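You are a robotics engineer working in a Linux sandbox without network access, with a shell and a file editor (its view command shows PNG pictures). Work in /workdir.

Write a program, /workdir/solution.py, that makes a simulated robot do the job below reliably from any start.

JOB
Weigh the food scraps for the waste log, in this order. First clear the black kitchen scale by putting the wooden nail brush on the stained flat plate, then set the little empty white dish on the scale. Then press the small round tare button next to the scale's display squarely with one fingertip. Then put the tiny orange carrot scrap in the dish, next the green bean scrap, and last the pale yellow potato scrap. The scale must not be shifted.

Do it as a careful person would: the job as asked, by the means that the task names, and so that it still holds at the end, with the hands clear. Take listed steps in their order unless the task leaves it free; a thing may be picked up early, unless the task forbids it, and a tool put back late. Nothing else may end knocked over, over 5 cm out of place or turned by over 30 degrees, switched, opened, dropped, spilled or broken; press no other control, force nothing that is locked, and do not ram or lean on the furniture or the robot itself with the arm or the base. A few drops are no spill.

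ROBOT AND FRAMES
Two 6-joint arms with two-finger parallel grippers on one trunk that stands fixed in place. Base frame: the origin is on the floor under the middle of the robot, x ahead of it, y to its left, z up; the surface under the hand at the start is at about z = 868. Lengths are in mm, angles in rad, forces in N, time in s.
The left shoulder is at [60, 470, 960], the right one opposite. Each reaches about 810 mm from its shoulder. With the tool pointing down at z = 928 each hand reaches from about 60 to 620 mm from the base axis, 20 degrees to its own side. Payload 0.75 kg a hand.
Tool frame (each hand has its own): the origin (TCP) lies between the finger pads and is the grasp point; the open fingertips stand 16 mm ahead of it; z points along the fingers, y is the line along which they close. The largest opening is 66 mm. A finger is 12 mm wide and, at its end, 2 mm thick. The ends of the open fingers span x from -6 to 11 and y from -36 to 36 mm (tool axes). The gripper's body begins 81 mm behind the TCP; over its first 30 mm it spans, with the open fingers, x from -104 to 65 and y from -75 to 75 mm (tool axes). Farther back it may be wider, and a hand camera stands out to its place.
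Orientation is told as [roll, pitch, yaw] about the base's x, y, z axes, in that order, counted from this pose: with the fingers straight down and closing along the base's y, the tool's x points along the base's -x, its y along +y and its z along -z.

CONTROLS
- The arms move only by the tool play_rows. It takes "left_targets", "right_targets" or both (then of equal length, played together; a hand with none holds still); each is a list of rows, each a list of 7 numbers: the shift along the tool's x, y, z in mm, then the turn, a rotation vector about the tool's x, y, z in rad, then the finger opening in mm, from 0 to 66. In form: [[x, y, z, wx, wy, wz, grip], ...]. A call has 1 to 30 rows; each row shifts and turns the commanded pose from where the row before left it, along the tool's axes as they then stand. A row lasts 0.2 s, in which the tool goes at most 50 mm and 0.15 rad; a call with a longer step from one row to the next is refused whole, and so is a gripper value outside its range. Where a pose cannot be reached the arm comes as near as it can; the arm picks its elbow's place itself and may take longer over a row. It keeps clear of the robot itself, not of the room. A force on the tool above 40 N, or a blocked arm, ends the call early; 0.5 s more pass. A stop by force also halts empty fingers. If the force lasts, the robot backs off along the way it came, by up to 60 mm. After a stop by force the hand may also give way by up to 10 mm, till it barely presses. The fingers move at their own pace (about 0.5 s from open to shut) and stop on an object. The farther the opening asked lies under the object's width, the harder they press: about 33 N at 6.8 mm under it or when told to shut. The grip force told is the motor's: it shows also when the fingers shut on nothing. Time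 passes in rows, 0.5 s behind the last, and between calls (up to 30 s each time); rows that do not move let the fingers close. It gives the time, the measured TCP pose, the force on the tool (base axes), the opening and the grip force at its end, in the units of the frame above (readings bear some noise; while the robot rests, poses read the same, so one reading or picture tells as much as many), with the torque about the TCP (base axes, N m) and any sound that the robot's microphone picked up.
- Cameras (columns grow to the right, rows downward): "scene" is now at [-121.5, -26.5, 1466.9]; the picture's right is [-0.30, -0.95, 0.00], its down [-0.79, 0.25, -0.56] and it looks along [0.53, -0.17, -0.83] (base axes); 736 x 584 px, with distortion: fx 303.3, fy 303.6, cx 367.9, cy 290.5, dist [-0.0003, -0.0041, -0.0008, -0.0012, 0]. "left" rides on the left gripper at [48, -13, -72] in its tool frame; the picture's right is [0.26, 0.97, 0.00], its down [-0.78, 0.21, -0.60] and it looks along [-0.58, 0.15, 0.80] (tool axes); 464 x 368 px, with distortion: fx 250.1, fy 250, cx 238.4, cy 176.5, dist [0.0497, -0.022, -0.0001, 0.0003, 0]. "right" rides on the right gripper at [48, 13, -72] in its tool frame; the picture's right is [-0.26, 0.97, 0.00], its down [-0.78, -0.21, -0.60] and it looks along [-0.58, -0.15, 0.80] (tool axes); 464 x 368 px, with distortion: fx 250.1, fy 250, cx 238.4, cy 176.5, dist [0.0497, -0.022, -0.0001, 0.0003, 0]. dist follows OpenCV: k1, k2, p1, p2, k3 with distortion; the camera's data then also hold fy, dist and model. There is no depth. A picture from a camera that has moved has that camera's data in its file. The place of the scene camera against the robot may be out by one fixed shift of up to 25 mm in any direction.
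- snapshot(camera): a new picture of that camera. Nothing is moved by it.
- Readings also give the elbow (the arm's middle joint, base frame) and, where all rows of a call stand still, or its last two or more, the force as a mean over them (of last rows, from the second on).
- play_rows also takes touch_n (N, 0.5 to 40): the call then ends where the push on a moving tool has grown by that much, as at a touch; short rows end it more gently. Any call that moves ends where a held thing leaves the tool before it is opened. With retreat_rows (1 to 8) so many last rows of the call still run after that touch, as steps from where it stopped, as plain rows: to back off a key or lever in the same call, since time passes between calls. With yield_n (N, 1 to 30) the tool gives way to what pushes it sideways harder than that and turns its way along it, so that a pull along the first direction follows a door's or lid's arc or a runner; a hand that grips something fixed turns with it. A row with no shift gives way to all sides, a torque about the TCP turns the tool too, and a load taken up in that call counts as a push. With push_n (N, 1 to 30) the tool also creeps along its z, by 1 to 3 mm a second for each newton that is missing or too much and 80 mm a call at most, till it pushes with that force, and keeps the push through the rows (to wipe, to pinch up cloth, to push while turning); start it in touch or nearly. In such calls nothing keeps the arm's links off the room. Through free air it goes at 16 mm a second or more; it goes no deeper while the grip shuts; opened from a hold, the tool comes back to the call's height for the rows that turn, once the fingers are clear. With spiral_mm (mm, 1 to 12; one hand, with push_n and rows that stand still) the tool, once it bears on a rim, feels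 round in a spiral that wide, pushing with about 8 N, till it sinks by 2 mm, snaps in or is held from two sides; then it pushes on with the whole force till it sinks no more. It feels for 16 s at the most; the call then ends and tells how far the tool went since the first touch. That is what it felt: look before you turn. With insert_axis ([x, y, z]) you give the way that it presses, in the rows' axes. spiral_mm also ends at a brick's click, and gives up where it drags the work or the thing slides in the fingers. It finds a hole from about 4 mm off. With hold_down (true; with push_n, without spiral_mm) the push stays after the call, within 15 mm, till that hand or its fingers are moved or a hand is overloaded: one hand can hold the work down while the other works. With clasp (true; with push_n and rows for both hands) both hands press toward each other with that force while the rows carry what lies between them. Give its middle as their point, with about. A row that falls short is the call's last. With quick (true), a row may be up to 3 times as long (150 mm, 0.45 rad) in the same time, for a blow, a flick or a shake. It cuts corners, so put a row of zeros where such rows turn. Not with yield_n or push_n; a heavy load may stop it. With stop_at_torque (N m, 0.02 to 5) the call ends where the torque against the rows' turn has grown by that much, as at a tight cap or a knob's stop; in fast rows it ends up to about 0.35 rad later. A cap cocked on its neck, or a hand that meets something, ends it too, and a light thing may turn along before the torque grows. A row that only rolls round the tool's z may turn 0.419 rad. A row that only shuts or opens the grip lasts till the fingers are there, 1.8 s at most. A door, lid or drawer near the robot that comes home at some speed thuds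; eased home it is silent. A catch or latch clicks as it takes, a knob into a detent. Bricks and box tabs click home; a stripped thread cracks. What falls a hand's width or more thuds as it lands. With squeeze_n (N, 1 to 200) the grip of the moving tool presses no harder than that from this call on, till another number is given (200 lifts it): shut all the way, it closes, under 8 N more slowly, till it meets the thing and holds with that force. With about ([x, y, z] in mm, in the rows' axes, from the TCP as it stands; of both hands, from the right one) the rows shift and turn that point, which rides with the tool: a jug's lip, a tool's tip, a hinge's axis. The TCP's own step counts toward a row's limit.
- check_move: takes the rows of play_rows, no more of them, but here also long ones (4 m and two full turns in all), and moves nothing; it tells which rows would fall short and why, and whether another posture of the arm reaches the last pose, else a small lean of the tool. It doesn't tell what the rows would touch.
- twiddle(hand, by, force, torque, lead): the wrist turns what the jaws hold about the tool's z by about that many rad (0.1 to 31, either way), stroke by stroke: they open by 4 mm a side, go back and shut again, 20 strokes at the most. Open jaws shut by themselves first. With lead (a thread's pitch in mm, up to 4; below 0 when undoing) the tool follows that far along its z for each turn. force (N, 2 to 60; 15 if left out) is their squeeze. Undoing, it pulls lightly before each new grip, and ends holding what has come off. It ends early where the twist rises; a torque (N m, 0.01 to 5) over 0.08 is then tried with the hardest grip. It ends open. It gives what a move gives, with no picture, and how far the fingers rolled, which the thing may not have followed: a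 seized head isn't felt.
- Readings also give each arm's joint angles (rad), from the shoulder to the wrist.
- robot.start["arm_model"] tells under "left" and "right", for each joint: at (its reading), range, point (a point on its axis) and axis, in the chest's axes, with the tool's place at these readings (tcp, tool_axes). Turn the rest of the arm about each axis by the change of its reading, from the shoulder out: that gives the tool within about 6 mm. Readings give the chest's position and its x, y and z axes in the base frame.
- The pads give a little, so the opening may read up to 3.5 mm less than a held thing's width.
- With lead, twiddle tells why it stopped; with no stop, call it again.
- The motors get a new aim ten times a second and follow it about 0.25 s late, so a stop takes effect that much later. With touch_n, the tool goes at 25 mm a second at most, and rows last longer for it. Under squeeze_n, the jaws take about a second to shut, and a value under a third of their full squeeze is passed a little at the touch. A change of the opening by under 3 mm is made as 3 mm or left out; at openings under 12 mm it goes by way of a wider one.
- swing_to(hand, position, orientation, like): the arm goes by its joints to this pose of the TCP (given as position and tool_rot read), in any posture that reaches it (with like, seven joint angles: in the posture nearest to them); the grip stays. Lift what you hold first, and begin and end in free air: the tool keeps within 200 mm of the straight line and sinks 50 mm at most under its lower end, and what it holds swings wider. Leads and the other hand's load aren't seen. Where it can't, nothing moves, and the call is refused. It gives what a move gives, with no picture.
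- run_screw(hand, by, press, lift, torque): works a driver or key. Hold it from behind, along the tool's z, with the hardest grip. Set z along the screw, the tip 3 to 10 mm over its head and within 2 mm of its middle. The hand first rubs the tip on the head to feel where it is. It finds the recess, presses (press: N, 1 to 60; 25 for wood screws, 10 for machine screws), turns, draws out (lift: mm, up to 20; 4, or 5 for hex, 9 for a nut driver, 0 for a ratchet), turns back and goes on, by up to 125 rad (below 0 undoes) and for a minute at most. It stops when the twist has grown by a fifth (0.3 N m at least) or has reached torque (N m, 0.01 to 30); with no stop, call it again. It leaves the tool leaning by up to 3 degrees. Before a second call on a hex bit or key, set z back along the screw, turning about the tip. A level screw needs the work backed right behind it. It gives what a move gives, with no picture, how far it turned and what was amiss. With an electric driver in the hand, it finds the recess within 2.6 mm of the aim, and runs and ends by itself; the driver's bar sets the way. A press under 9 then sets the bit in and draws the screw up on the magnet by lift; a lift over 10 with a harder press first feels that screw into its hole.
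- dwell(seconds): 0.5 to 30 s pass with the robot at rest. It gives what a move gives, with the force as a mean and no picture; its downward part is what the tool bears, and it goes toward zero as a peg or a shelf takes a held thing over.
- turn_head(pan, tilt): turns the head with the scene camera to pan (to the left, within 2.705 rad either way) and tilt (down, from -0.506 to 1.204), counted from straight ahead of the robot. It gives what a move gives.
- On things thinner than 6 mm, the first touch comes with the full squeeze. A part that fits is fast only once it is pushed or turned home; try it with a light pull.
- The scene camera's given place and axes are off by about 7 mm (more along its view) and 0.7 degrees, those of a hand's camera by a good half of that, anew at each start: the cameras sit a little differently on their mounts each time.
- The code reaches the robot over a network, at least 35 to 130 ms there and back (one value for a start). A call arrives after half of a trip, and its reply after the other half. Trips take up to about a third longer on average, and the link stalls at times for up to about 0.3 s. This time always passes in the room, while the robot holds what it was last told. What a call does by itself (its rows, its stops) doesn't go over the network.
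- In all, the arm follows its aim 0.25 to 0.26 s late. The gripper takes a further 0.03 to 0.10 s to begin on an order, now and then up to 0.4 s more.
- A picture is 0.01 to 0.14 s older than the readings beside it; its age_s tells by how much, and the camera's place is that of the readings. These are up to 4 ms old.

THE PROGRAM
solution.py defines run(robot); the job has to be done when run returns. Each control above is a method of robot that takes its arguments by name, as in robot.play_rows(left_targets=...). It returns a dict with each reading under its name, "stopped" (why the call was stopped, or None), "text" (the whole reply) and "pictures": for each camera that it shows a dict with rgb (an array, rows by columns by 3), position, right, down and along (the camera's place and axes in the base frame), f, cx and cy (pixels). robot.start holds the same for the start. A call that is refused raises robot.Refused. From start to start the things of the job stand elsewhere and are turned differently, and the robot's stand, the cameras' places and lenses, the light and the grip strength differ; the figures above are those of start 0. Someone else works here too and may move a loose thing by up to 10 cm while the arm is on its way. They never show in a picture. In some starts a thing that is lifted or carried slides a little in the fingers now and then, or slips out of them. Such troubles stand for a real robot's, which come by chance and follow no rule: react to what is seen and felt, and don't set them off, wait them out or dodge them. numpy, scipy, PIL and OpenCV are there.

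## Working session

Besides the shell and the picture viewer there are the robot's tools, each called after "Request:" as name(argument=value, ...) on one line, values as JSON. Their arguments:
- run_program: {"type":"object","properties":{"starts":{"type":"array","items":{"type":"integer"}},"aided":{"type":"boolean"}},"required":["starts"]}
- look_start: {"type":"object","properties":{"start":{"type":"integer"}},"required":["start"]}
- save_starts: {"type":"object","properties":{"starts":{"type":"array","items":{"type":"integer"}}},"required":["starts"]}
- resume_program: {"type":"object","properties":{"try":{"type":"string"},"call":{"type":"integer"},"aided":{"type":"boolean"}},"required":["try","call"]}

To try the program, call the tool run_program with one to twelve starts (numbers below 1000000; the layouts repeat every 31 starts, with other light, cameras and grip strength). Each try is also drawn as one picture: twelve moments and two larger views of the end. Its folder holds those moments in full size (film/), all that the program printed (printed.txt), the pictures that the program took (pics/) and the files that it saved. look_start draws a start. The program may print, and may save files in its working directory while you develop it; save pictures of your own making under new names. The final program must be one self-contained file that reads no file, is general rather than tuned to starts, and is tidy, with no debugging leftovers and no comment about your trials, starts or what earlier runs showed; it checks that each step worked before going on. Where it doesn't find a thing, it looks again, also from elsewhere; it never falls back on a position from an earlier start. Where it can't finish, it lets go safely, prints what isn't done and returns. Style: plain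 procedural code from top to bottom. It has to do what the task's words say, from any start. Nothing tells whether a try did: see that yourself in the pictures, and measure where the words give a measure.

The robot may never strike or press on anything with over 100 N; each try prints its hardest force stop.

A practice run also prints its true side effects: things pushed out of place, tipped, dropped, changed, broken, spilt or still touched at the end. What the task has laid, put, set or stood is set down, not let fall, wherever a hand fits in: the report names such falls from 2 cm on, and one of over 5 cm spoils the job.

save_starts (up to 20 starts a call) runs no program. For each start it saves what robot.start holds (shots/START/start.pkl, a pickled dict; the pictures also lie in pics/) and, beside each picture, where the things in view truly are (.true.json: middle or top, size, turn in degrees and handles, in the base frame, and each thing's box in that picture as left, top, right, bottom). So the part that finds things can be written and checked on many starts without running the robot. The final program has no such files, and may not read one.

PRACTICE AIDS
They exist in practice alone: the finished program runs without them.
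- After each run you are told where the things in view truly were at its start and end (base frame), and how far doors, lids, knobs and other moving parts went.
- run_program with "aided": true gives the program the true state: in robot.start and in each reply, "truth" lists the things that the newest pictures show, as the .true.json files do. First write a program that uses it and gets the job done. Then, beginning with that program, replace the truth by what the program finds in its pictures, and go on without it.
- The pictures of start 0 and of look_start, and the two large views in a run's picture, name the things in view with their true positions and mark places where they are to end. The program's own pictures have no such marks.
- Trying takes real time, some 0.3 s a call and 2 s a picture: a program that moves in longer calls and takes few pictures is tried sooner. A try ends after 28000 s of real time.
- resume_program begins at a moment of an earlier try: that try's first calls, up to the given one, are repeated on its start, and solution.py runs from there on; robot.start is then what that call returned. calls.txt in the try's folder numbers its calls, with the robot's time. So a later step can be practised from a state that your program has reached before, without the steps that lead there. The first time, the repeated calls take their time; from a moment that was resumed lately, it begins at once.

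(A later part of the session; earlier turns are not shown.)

View /workdir/v/b.png

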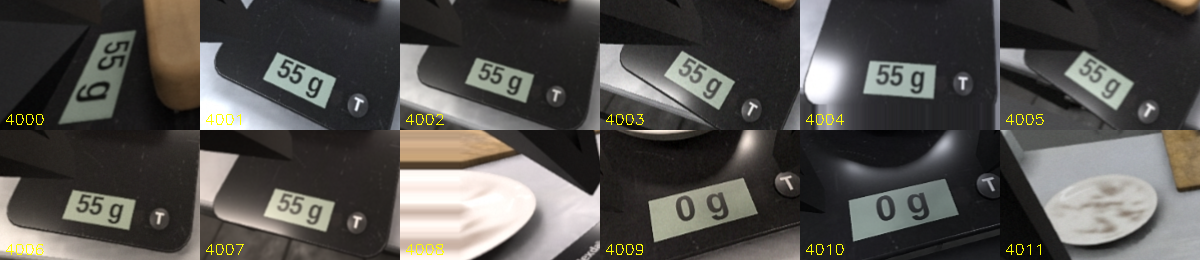

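```bash
cd /workdir && cp solution.py final_v7.py && diff final_v6.py final_v7.py; wc -l solution.py; cat /tmp/disp.py; echo ------; cat /tmp/endv.py
```

```text
645a646
>             print(f"At {reply['t']:.0f} s a move was {reply['stopped'].split(';')[0]}.")
1592 solution.py
import sys,glob,cv2,numpy as np,os,json
T=[]
for d in sorted(sum([glob.glob(f'runs/{a}*') for a in sys.argv[1:]],[])):
    P=sorted(glob.glob(d+'/pics/*.png'),key=lambda p:int(os.path.basename(p).split('_')[0]))
    C=[]
    for a,b in zip(P,P[1:]):
        if 'scene' in a or 'scene' not in b: continue
        im=cv2.imread(a).astype(np.float32);im/=np.median(im[im.mean(2)>110],axis=0)/170
        m=(im[...,1]-np.maximum(im[...,0],im[...,2])>5)&(im[...,1]>70)&(im[...,0]>0.7*im[...,1])
        n,l,s,c=cv2.connectedComponentsWithStats(cv2.morphologyEx(m.astype(np.uint8),cv2.MORPH_OPEN,np.ones((3,3))))
        for k in range(1,n):
            if 1500<s[k,4]<12000 and s[k,1]>0 and s[k,2]<200: C.append((a,c[k]))
    if C:
        a,c=C[0];im=cv2.getRectSubPix(cv2.imread(a),(200,130),(float(c[0]),float(c[1]+15)))[::-1,::-1].copy()
    else: im=np.zeros((130,200,3),np.uint8)
    cv2.putText(im,d.split('start')[1],(4,124),0,0.5,(0,255,255),1);T.append(im)
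while len(T)%6: T.append(T[0]*0)
cv2.imwrite('v/b.png',np.vstack([np.hstack(T[i:i+6]) for i in range(0,len(T),6)]))
------
import sys,glob,cv2,numpy as np,os,re
T=[]
for d in sorted(sum([glob.glob(f'runs/{a}*') for a in sys.argv[1:]],[])):
    P=sorted(glob.glob(d+'/pics/*.png'),key=lambda p:int(os.path.basename(p).split('_')[0]))
    H=[p for p in P if 'scene' not in p]
    im=cv2.imread(H[-1]);im=cv2.resize(im,(371,294),interpolation=cv2.INTER_AREA)
    cv2.putText(im,d.split('start')[1]+' '+os.path.basename(H[-1]),(4,286),0,0.55,(0,255,255),1);T.append(im)
while len(T)%4: T.append(T[0]*0)
cv2.imwrite('v/a.png',np.vstack([np.hstack(T[i:i+4]) for i in range(0,len(T),4)]))
```

```bash
cd /workdir && sed -n 1,520p solution.py
```

```text
"""Weigh the food scraps: brush to the plate, dish on the scale, tare, then carrot, bean and potato.

The scene camera gives a map of the counter. Each hand camera is calibrated against its own fingers,
finds the arm's true lean and offset from the outlines of the scale and the dish, and guides every
grasp and the key press. Heights are confirmed by touch. Lengths are in mm, angles in rad.
"""
import itertools
from types import SimpleNamespace

import cv2
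import numpy as np
from scipy.optimize import least_squares
from scipy.spatial.transform import Rotation

# The things of the job. Places on the scale count from its middle, x away from its display.
COUNTER_Z = 868.0
WORK_MIDDLE, WORK_SPAN = np.array([450.0, -20.0]), np.array([290.0, 600.0])
SCALE_LENGTH, SCALE_WIDTH, SCALE_TOP = 220.0, 170.0, COUNTER_Z + 18
PAN_PLACE = np.array([18.0, 0.0])
DISPLAY_PLACE, DISPLAY_SIZE = np.array([-86.0, 0.0]), np.array([24.0, 60.0])
BUTTON_PLACE, BUTTON_TOP = np.array([-86.0, -55.0]), SCALE_TOP + 3
DISH_RADIUS, DISH_HEIGHT, DISH_FLOOR = 65.0, 29.0, 8.0
PLATE_RADIUS, PLATE_HEIGHT, PLATE_FLOOR = 100.0, 19.0, 6.0
BRUSH_LENGTH, BRUSH_WIDTH, BRUSH_HEIGHT, BRUSH_WOOD = 95.0, 36.0, 34.0, 18.0
TIMER_RADIUS, TIMER_HEIGHT = 33.0, 58.0
SCRAP_RADIUS, SCRAP_MIDDLE = 9.0, 3.0
SCRAP_HUES = {"carrot": (13, 30.5), "bean": (62, 105), "potato": (38, 56)}

# The hand, in tool axes: the middle and the ends of the fingertips' edge, and the open jaws.
TIP = np.array([3.5, 0.0, 16.0])
TIP_ENDS = np.array([[-1.4, 0.0, 16.0], [8.3, 0.0, 16.0]])
OPEN = 66.0
DOWN = np.diag([-1.0, 1.0, -1.0])
UP = np.array([0.0, 0.0, 1.0])

ATTEMPTS = 8


class Trouble(Exception):
    """A step cannot be finished."""


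# ---------------------------------------------------------------- geometry

def turn(vector):
    return Rotation.from_rotvec(vector).as_matrix()


def turn_vector(matrix):
    return Rotation.from_matrix(matrix).as_rotvec()


def heading(angle):
    return np.array([np.cos(angle), np.sin(angle)])


def bearing(vector):
    return np.arctan2(vector[1], vector[0])


def wrap(angle, period=2 * np.pi):
    return (angle + period / 2) % period - period / 2


def spin(points, angle):
    """Points of the plane, turned about the origin."""
    return np.asarray(points) @ np.array([heading(angle), heading(angle + np.pi / 2)])


def at_height(points, z):
    points = np.asarray(points, float)[..., :2]
    return np.concatenate([points, np.full(points.shape[:-1] + (1,), z)], axis=-1)


def distance(a, b):
    """Distance as seen from above."""
    return np.linalg.norm(np.asarray(a)[..., :2] - np.asarray(b)[..., :2], axis=-1)


def circle_outline(radius, count=90):
    normals = heading(np.linspace(0, 2 * np.pi, count, endpoint=False)).T
    return radius * normals, normals


def box_outline(length, width, corner, spacing):
    """Points and outward normals of a rectangle with round corners."""
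    points, normals = [], []
    for side, (depth, span) in enumerate([(length, width), (width, length)] * 2):
        half = span / 2 - corner
        along = np.linspace(-half, half, int(2 * half / spacing) + 1)
        arc = heading(np.linspace(0, np.pi / 2, 7)[1:-1]).T
        edge = np.vstack([np.c_[np.full(len(along), depth / 2), along],
                          [depth / 2 - corner, half] + corner * arc])
        points.append(spin(edge, side * np.pi / 2))
        normals.append(spin(np.vstack([np.tile([1.0, 0.0], (len(along), 1)), arc]), side * np.pi / 2))
    return np.vstack(points), np.vstack(normals)


def make_shape(outline, height, outside, wall=0.0):
    """An outline at a height over its foot; outside is +1 if it is brighter around it, else -1.

    Where an upright wall under it faces the camera, the outline shows that much lower.
    """
    return SimpleNamespace(points=outline[0], normals=outline[1], height=height, outside=outside, wall=wall)


SCALE = make_shape(box_outline(SCALE_LENGTH, SCALE_WIDTH, 20, 6), SCALE_TOP - COUNTER_Z, 1, wall=14.0)
DISH = make_shape(circle_outline(DISH_RADIUS), DISH_HEIGHT, -1)
PLATE = make_shape(circle_outline(PLATE_RADIUS), PLATE_HEIGHT, -1)
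DISPLAY = make_shape(box_outline(*DISPLAY_SIZE, 0.5, 2), 0.0, -1)

# The corners of the brush's wooden back and of its bristles, counted from the middle of the wood.
BRUSH_OUTLINE = box_outline(BRUSH_LENGTH, BRUSH_WIDTH, 11, 40)[0]
BRUSH_BACK = np.vstack([at_height(BRUSH_OUTLINE * [0.95, 0.86], BRUSH_WOOD / 2),
                        at_height(BRUSH_OUTLINE, BRUSH_WOOD / 2 - 4),
                        at_height(BRUSH_OUTLINE, -BRUSH_WOOD / 2)])
BRUSH_BRISTLES = np.vstack([at_height(BRUSH_OUTLINE * 0.82, -BRUSH_WOOD / 2),
                            at_height(BRUSH_OUTLINE * 0.85, BRUSH_WOOD / 2 - BRUSH_HEIGHT)])


# ---------------------------------------------------------------- pictures

def camera_pose(picture):
    axes = np.c_[picture["right"], picture["down"], picture["along"]]
    return np.array(picture["position"], float), Rotation.from_matrix(axes).as_matrix()


def make_view(picture, position, axes, pivot=None):
    """A picture with its camera's pose; a correction of its lean turns it about the pivot."""
    rgb = picture["rgb"].astype(np.float32)
    free = np.zeros(rgb.shape[:2], np.float32)
    free[3:-3, 3:-3] = 1
    return SimpleNamespace(
        rgb=rgb, gray=cv2.GaussianBlur(rgb.mean(axis=2), (0, 0), 0.7), free=free,
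        position=position, axes=axes, pivot=position if pivot is None else pivot,
        focal=np.array([picture["f"], picture.get("fy", picture["f"])], float),
        centre=np.array([picture["cx"], picture["cy"]], float),
        dist=np.array(picture.get("dist", np.zeros(5)), float))


def corrected(view, lean, shift):
    """The same view with its camera turned about the pivot and shifted."""
    rotation = turn(lean)
    return SimpleNamespace(**{**vars(view), "axes": rotation @ view.axes, "pivot": view.pivot + shift,
                              "position": view.pivot + rotation @ (view.position - view.pivot) + shift})


def project(view, points):
    local = (np.asarray(points, float) - view.position) @ view.axes
    flat = local[..., :2] / np.maximum(local[..., 2:], 1e-3)
    x, y = np.clip(flat[..., 0], -1.3, 1.3), np.clip(flat[..., 1], -1.1, 1.1)
    k1, k2, p1, p2, k3 = view.dist
    r2 = x * x + y * y
    bent = flat * (1 + r2 * (k1 + r2 * (k2 + r2 * k3)))[..., None] + np.stack(
        [2 * p1 * x * y + p2 * (r2 + 2 * x * x), p1 * (r2 + 2 * y * y) + 2 * p2 * x * y], axis=-1)
    return np.clip(view.centre + view.focal * bent, -5000, 5000)


def sight_lines(view, pixels):
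    flat = (np.asarray(pixels, float) - view.centre) / view.focal
    flat = cv2.undistortPoints(flat.reshape(-1, 1, 2), np.eye(3), view.dist).reshape(flat.shape)
    return at_height(flat, 1.0) @ view.axes.T


def on_plane(view, pixels, z):
    """Where the pixels' lines of sight meet a level plane."""
    lines = sight_lines(view, pixels)
    return view.position[:2] + lines[..., :2] * (z - view.position[2]) / np.minimum(lines[..., 2:], -0.05)


def sample(image, pixels, border=cv2.BORDER_REPLICATE):
    pixels = np.asarray(pixels, np.float32)
    grid = pixels.reshape(-1, 1, 2) if pixels.ndim < 3 else pixels
    values = cv2.remap(image, grid, None, cv2.INTER_LINEAR, borderMode=border)
    return values.reshape(pixels.shape[:-1] + image.shape[2:])


def in_sight(view, pixels):
    return sample(view.free, pixels, cv2.BORDER_CONSTANT) > 0.99


def plane_grid(middle, span, step, yaw=0.0):
    xs, ys = (np.arange(-int(half / step), int(half / step) + 1) * step for half in span)
    return np.asarray(middle)[:2] + spin(np.stack(np.meshgrid(xs, ys, indexing="ij"), axis=-1), yaw)


def find_edges(view, points, tangents, reach, sign):
    """Seeks the strongest step in brightness across each point of a line in space.

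    Returns the steps' pixels, the line's normals in the picture, and which steps are distinct.
    """
    pixels = project(view, points)
    along = project(view, points + 0.1 * tangents) - pixels
    along /= np.linalg.norm(along, axis=1, keepdims=True) + 1e-9
    normals = np.c_[-along[:, 1], along[:, 0]]
    offsets = np.arange(-reach - 1, reach + 1.1, 0.5)
    profile = sample(view.gray, pixels[:, None] + offsets[:, None] * normals[:, None])
    steps = sign * (profile[:, 4:] - profile[:, :-4])
    best = np.clip(steps.argmax(axis=1), 1, steps.shape[1] - 2)
    before, peak, after = (steps[np.arange(len(best)), best + k] for k in (-1, 0, 1))
    fine = np.clip((before - after) / np.minimum(before - 2 * peak + after, -1e-6), -1, 1)
    found = pixels + normals * (offsets[best + 2] + 0.25 * fine)[:, None]
    distinct = (peak > 3) & (peak >= np.maximum(before, after))
    return found, normals, distinct & in_sight(view, pixels) & in_sight(view, found)


# ---------------------------------------------------------------- the fingers in a hand's picture

def finger_edges(opening):
    """Points and tangents of the straight edges that outline the two fingertips, in tool axes."""
    points, tangents = [], []
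    corners = np.array([[14.7, 15.3, -15], [8.3, 2.25, 16], [8.3, 0, 16], [-1.4, 0, 16], [-17.7, 4.5, -30]])
    for side in (-1, 1):
        finger = (corners + [0, opening / 2, 0]) * [1, side, 1]
        for first, count in ((0, 14), (2, 8), (3, 14)):
            edge = finger[first + 1] - finger[first]
            points.append(finger[first] + np.linspace(0.12, 0.88, count)[:, None] * edge)
            tangents.append(np.tile(side * edge / np.linalg.norm(edge), (count, 1)))
    return np.vstack(points), np.vstack(tangents)


def fit_mount(view, opening):
    """Corrects a hand camera's pose in tool axes till the fingers fit; also tells how well they do."""
    points, tangents = finger_edges(opening)
    normals = find_edges(view, points, tangents, 2, 1)[1]
    shifts = np.mgrid[-18:19:2, -18:19:2, -40:41:2].reshape(3, -1).T @ view.axes.T
    pixels = project(view, points - shifts[:, None])
    contrast = sample(view.gray, pixels + 5 * normals) - sample(view.gray, pixels - 5 * normals)
    guess = np.r_[0.0, 0.0, 0.0, shifts[np.clip(contrast, -40, 40).sum(axis=1).argmax()]]
    for reach in (10, 7, 5, 3, 2):
        found, normals, ok = find_edges(corrected(view, guess[:3], guess[3:]), points, tangents, reach, 1)

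        def misses(v):
            return ((project(corrected(view, v[:3], v[3:]), points) - found) * normals).sum(axis=1)

        guess = least_squares(lambda v: np.r_[misses(v)[ok], v[:3] / 0.02, v[3:] / 15], guess, loss="cauchy",
                              f_scale=max(0.6, reach / 4), x_scale=[0.01] * 3 + [1] * 3, max_nfev=20).x
    fitting = ok & (np.abs(misses(guess)) < 0.6)
    return corrected(view, guess[:3], guess[3:]), fitting.reshape(2, -1).mean(axis=1).min()


def hide_fingers(view, mount, opening):
    """Marks the part of a hand's picture that the fingers cover."""
    blade = [[8.3, 0, 16], [-1.4, 0, 16], [8.3, 2.3, 16], [-26, 7, -55], [20, 26, -42], [20, 5, -55], [-5, 35, -55]]
    knuckle = [[19, 3, -27], [27, 4, -36], [19, 21, -27], [27, 25, -36], [27, 28, -50], [20, 5, -55]]
    camera = SimpleNamespace(**{**vars(view), "position": mount[0], "axes": mount[1]})
    covered = np.zeros(view.free.shape, np.uint8)
    for side in (-1, 1):
        for part in (blade, knuckle):
            pixels = project(camera, (np.array(part) + [0, opening / 2, 0]) * [1, side, 1])
            cv2.fillConvexPoly(covered, cv2.convexHull(np.round(pixels).astype(np.int32)), 1)
    view.free[cv2.dilate(covered, np.ones((7, 7), np.uint8)) > 0] = 0


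# ---------------------------------------------------------------- outlines: scale, dish and plate

def outline_candidates(view, shape, foot, middle, span, yaws, count):
    """The likeliest places and yaws of an outline, from the edge directions in a view from above."""
    step = 2.0
    size = int(np.linalg.norm(shape.points, axis=1).max() / step) + 5
    grid = plane_grid(middle, np.broadcast_to(span, 2) + size * step, step)
    pixels = project(view, at_height(grid, foot + shape.height))
    top = cv2.GaussianBlur(sample(view.gray, pixels), (0, 0), 0.7)
    gx, gy = np.gradient(top)
    weight = cv2.erode(in_sight(view, pixels).astype(np.float32), np.ones((3, 3))) / (gx * gx + gy * gy + 6)
    field = np.dstack([(gx * gx - gy * gy) * weight, 2 * gx * gy * weight]).astype(np.float32)
    scores = []
    for yaw in yaws:
        cells = np.round(spin(shape.points, yaw) / step).astype(int) + size
        kernel = np.zeros((2 * size + 1, 2 * size + 1, 2), np.float32)
        kernel[cells[:, 0], cells[:, 1]] = heading(2 * (bearing(shape.normals.T) + yaw)).T
        scores.append(cv2.matchTemplate(field, cv2.GaussianBlur(kernel, (0, 0), 1.2), cv2.TM_CCORR))
    best, which = np.max(scores, axis=0), np.argmax(scores, axis=0)
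    candidates = []
    for _ in range(count):
        i, j = np.unravel_index(best.argmax(), best.shape)
        candidates.append((grid[i + size, j + size], yaws[which[i, j]]))
        best[max(i - 4, 0):i + 5, max(j - 4, 0):j + 5] = -np.inf
    return candidates


def fit_outline(view, shape, foot, place, yaw, lean_doubt, height_doubt, reaches):
    """Fits an outline's place and yaw together with the camera's lean and height."""
    count = len(shape.points)
    guess = np.zeros(6)

    def posed(v):
        points = place + v[:2] + spin(shape.points, yaw + v[2])
        facing = ((view.position[:2] - points) * spin(shape.normals, yaw + v[2])).sum(axis=1) > 0
        return corrected(view, [v[3], v[4], 0], v[5] * UP), np.c_[points, foot + shape.height - shape.wall * facing]

    def misses(v):
        return ((project(*posed(v)) - found) * normals).sum(axis=1)

    for reach in reaches:
        tangents = at_height(spin(shape.normals, yaw + guess[2] + np.pi / 2), 0)
        found, normals, ok = find_edges(*posed(guess), tangents, reach, shape.outside)
        soft = max(0.5, reach / 4)

        def cost(v):
            off = misses(v)[ok] / soft
            return np.r_[np.sign(off) * np.sqrt(np.log1p(off * off)), v / doubts]

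        doubts = np.array([30, 30, 0.2, lean_doubt, lean_doubt, height_doubt])
        guess = least_squares(cost, guess, x_scale=doubts, max_nfev=15).x
    seen = in_sight(view, project(*posed(guess))).sum()
    fitting = (ok & (np.abs(misses(guess)) < 0.8)).sum()
    return SimpleNamespace(place=place + guess[:2], yaw=yaw + guess[2], foot=foot,
                           lean=np.array([guess[3], guess[4], 0]), shift=guess[5] * UP, view=posed(guess)[0],
                           share=fitting / count, quality=fitting / max(seen, 1))


def find_outline(view, shape, foot, middle, span, yaws=(0.0,), lean_doubt=0.003, height_doubt=2.0, share=0.3):
    """The best fit of an outline within span of the middle, or None."""
    reaches = (8, 6, 4, 3, 2) if lean_doubt > 0.005 else (3, 2, 2)
    fits = [fit_outline(view, shape, foot, place, yaw, lean_doubt, height_doubt, reaches)
            for place, yaw in outline_candidates(view, shape, foot, middle, span, yaws, 4)]
    best = max(fits, key=lambda fit: fit.share * fit.quality)
    return best if best.share > share and best.quality > 0.55 else None


# ---------------------------------------------------------------- colours: brush, timer and scraps

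def true_colours(view):
    """The picture without its colour cast, taking the counter and the crockery as grey."""
    rgb = cv2.GaussianBlur(view.rgb, (0, 0), 0.6)
    high, low = rgb.max(axis=2), rgb.min(axis=2)
    grey = (high > 70) & (high < 250) & (high - low < 0.27 * high) & (view.free > 0)
    if grey.sum() < 300:
        return rgb
    cast = np.median(rgb[grey] / rgb[grey].mean(axis=1, keepdims=True), axis=0)
    balanced = rgb / cast.astype(np.float32)
    glare = np.clip((low - 200) / 40, 0, 1)[..., None] * np.clip((high - 240) / 12, 0, 1)[..., None]
    return balanced + glare * (balanced.mean(axis=2, keepdims=True) - balanced)


def coloured_patches(view, hues, least_saturation):
    """Connected patches of a range of hues (in degrees), each as a mask."""
    hue, saturation, value = cv2.split(cv2.cvtColor(true_colours(view), cv2.COLOR_RGB2HSV))
    mask = (((hue - hues[0]) % 360 < hues[1] - hues[0]) & (saturation > least_saturation)
            & (saturation * value > 16))
    count, labels, stats, _ = cv2.connectedComponentsWithStats(mask.astype(np.uint8))
    return [labels == k for k in range(1, count) if stats[k, cv2.CC_STAT_AREA] >= 60]


def patch_border(patch):
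    contours = cv2.findContours(patch.astype(np.uint8), cv2.RETR_EXTERNAL, cv2.CHAIN_APPROX_NONE)[0]
    return max(contours, key=len)[:, 0].astype(float)


def find_timer(view):
    """The place of the red timer that stands among the scraps, or None."""
    for patch in coloured_patches(view, (-20, 12), 0.5):
        border = on_plane(view, patch_border(patch), COUNTER_Z + TIMER_HEIGHT - 8)
        place, radius = cv2.minEnclosingCircle(border.astype(np.float32))
        if 24 < radius < 45 and (np.abs(place - WORK_MIDDLE) < WORK_SPAN).all():
            return np.array(place)
    return None


def convex_hull(pixels):
    return pixels[cv2.convexHull(pixels.astype(np.float32), returnPoints=False)[:, 0]]


def beyond_hull(hull, pixels):
    edges = np.roll(hull, -1, axis=0) - hull
    normals = np.c_[edges[:, 1], -edges[:, 0]] / (np.linalg.norm(edges, axis=1, keepdims=True) + 1e-9)
    return (pixels @ normals.T - (hull * normals).sum(axis=1)).max(axis=1)


def fit_brush(view, patch, foot, roll):
    """Fits the brush, rolled so far about its length, to a wood-coloured patch; None if they do not match."""
    back, bristles = (part @ turn([roll, 0, 0]).T for part in (BRUSH_BACK, BRUSH_BRISTLES))
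    level = foot - min(back[:, 2].min(), bristles[:, 2].min())
    border = patch_border(patch)
    _, sides, angle = cv2.minAreaRect(on_plane(view, border, level).astype(np.float32))
    place, yaw = on_plane(view, border.mean(axis=0), level), np.radians(angle + 90 * (sides[1] > sides[0]))
    pixel = np.linalg.norm(at_height(place, level) - view.position) / view.focal[0]
    border = border[in_sight(SimpleNamespace(free=cv2.erode(view.free, np.ones((3, 3)))), border)
                    & (beyond_hull(convex_hull(border), border) > -3)]
    if not 55 < max(sides) < 400 or len(border) < 30:
        return None

    def silhouette(part, v):
        return convex_hull(project(view, part @ turn((yaw + v[3]) * UP).T + at_height(place, level) + v[:3]))

    def misses(v):
        return np.r_[beyond_hull(silhouette(back, v), border) * pixel, [v[2]] * (4 if roll == 0 else 60)]

    best = least_squares(misses, np.zeros(4), loss="soft_l1", x_scale=[8, 8, 8, 0.2], max_nfev=40).x
    hulls = [np.round(silhouette(part, best)).astype(np.int32) for part in (back, bristles)]
    wood, behind_bristles = (cv2.fillConvexPoly(np.zeros(patch.shape, np.uint8), hull, 1) > 0 for hull in hulls)
    bristles_first = (view.position - at_height(place, level)) @ turn(yaw * UP) @ bristles.mean(axis=0) > 0
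    weight = (view.free > 0) * (1 - 0.8 * bristles_first * behind_bristles)
    overlap = weight[wood & patch].sum() / weight[wood | patch].sum()
    if overlap < 0.62 or (wood & patch).sum() < 0.4 * cv2.contourArea(hulls[0]) or abs(best[2]) > 22:
        return None
    return SimpleNamespace(place=place + best[:2], yaw=yaw + best[3], foot=max(foot + best[2], COUNTER_Z - 7),
                           overlap=overlap, upright=roll == 0)


def find_brush(view, foot_at, middle, span, rolls):
    """The brush within span of the middle, lying at one of these rolls, or None; foot_at gives what it would lie on."""
    fits = []
    for patch in coloured_patches(view, (16, 50), 0.27):
        place = on_plane(view, patch_border(patch).mean(axis=0), SCALE_TOP + BRUSH_WOOD)
        if (np.abs(place - middle) < span).all():
            fits += [fit_brush(view, patch, foot_at(place), roll) for roll in rolls]
    return max(filter(None, fits), key=lambda fit: fit.overlap + 0.06 * (fit.upright and fit.overlap > 0.8),
               default=None)


def find_scraps(view, foot_behind, middle, span):
    """All small ovals in the scraps' hues within span of the middle, the most vivid first.

    foot_behind gives the height of what a thing seen at a pixel lies on.
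    """
    rgb = true_colours(view)
    tint = (np.maximum(rgb[..., 0], rgb[..., 1]) - rgb[..., 2]) / (rgb.max(axis=2) + 25)
    vivid = rgb * np.maximum(tint, 0.01)[..., None] ** 2
    hues = cv2.cvtColor(cv2.GaussianBlur(vivid, (0, 0), 1.0), cv2.COLOR_RGB2HSV)[..., 0]
    nearest = np.argmin([np.abs(hues - np.mean(band)) for band in SCRAP_HUES.values()], axis=0)
    _, labels, stats, centres = cv2.connectedComponentsWithStats((tint > 0.13).astype(np.uint8))
    scraps = []
    for label in np.nonzero(stats[1:, cv2.CC_STAT_AREA] >= 4)[0] + 1:
        foot = foot_behind(centres[label])
        place = on_plane(view, centres[label], foot + SCRAP_MIDDLE)
        pixel = np.linalg.norm(at_height(place, foot) - view.position) / view.focal[0]
        if (np.abs(place - middle) > span).any() or stats[label, 2:4].max() * pixel > 70:
            continue
        for index, (kind, (low, high)) in enumerate(SCRAP_HUES.items()):
            part = (labels == label) & (nearest == index)
            if part.sum() < max(4, 0.15 * stats[label, cv2.CC_STAT_AREA]):
                continue
            strength = np.percentile(tint[part], 85)
            pixels = np.argwhere(part & (tint > 0.55 * strength))[:, ::-1]
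            if strength < 0.18 or len(pixels) < 4:
                continue
            spots = on_plane(view, pixels, foot + SCRAP_MIDDLE)
            lines = sight_lines(view, pixels)
            facing = lines / np.linalg.norm(lines, axis=1, keepdims=True) * pixel * view.focal[0]
            width, length = 4 * np.sqrt(np.abs(np.linalg.eigvalsh(np.cov(facing.T))[1:]))
            slope = (place - view.position[:2]) / (view.position[2] - foot)
            axes = np.linalg.eigh(np.cov(spots.T) - np.outer(slope, slope) * (SCRAP_MIDDLE / 2) ** 2)[1]
            hue = cv2.cvtColor(vivid[part].mean(axis=0)[None, None], cv2.COLOR_RGB2HSV)[0, 0, 0]
            if low < hue < high and 7 < length < 27 and 3.5 < width < 17 and rgb[part].max(axis=1).mean() > 20:
                scraps.append(SimpleNamespace(kind=kind, place=spots.mean(axis=0), yaw=bearing(axes[:, 1]),
                                              foot=foot, strength=strength, steeply_seen=np.linalg.norm(slope) < 1.2))
    return sorted(scraps, key=lambda scrap: -scrap.strength)


# ---------------------------------------------------------------- the tare button and the display

def find_button(view, middle, yaw):
    """The place of the button near the middle, by the white T on its cap, or None."""
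    step = 0.4
    x, y = np.moveaxis(plane_grid([0, 0], [7, 7], step), -1, 0)
    letter = ((np.abs(x - 3.9) < 1.1) & (np.abs(y) < 4.1)) | ((np.abs(x - 0.3) < 4.7) & (np.abs(y) < 1.2))
    letter = cv2.GaussianBlur(letter.astype(np.float32), (0, 0), 0.6 / step)
    grid = plane_grid(middle, [27, 22], step, yaw)
    top = sample(view.gray, project(view, at_height(grid, BUTTON_TOP)))
    scores = cv2.matchTemplate(top, letter, cv2.TM_CCOEFF_NORMED)
    i, j = np.unravel_index(scores.argmax(), scores.shape)
    return grid[i + len(letter) // 2, j + len(letter) // 2] if scores.max() > 0.7 else None


def text_width(view, middle, yaw):
    """How wide the display's text is, or None if it cannot be read in this view."""
    display = find_outline(view, DISPLAY, SCALE_TOP, middle, 18, (yaw,), height_doubt=8.0, share=0.6)
    if display is None:
        return None
    step = 0.5
    pixels = project(display.view, at_height(plane_grid(display.place, [6, 27.5], step, display.yaw), SCALE_TOP))
    face = sample(view.gray, pixels)
    blank = cv2.morphologyEx(face, cv2.MORPH_CLOSE, np.ones((1, 15)), borderType=cv2.BORDER_REPLICATE)
    ink = np.percentile(1 - face / (blank + 1), 85, axis=0)
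    if not in_sight(view, pixels).all() or ink.max() < 0.15:
        return None
    return step * np.ptp(np.nonzero(ink > 0.45 * ink.max())[0])


# ---------------------------------------------------------------- the arms

JOINTS = [0, 1, 3, 4, 5, 6]
# Friction leaves each joint this far behind its command, by the way that it last turned.
# When the shoulder lifts, it lags the more the farther out the arm's weight hangs (rad per mm).
LAG_RISING = np.array([1.5, 8.5, 7.5, 2.5, 1.5, 2.0]) / 1000
LAG_FALLING = -np.array([2.5, 0.0, 7.0, 2.5, 4.5, 2.5]) / 1000
LAG_LIFTING = -np.array([0.0, 0.06, 0.0, 0.0, 0.0, 0.0]) / 1000
WRIST_BEHIND, WRIST_REACH = 200.0, 582.0
TRAVEL_Z = COUNTER_Z + 110


def tool_axes(yaw, slant=(0.0, 0.0)):
    """Fingers down, turned by yaw, then slanted so that they point along the level vector slant."""
    return turn([slant[1], -slant[0], 0]) @ turn(yaw * UP) @ DOWN


def yaw_and_slant(axes):
    level = axes[:2, 2]
    size = np.linalg.norm(level)
    slant = level * np.arctan2(size, -axes[2, 2]) / max(size, 1e-9)
    return bearing(turn([-slant[1], slant[0], 0]) @ -axes[:, 0]), slant


def read_pose(reply, hand):
    return (np.array(reply[hand + "_position"], float),
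            Rotation.from_euler("xyz", reply[hand + "_tool_rot"]).as_matrix() @ DOWN)


def make_arm(robot, hand):
    """An arm's state. Its pose and aim are as the motors read; lean and shift lead to the map."""
    model = robot.start["arm_model"][hand]
    chest = np.array(robot.start["chest position"], float)
    position, axes = read_pose(robot.start, hand)
    camera, camera_axes = camera_pose(robot.start["pictures"][hand])
    mount = (axes.T @ (camera - position), axes.T @ camera_axes)
    arm = SimpleNamespace(robot=robot, hand=hand, model=model, chest=chest, shoulder=chest + model["point"][1],
                          aim=(position, axes), opening=OPEN, told_mount=mount, mount=mount,
                          lean=np.zeros(3), shift=np.zeros(3), free_trailing=0.0)
```

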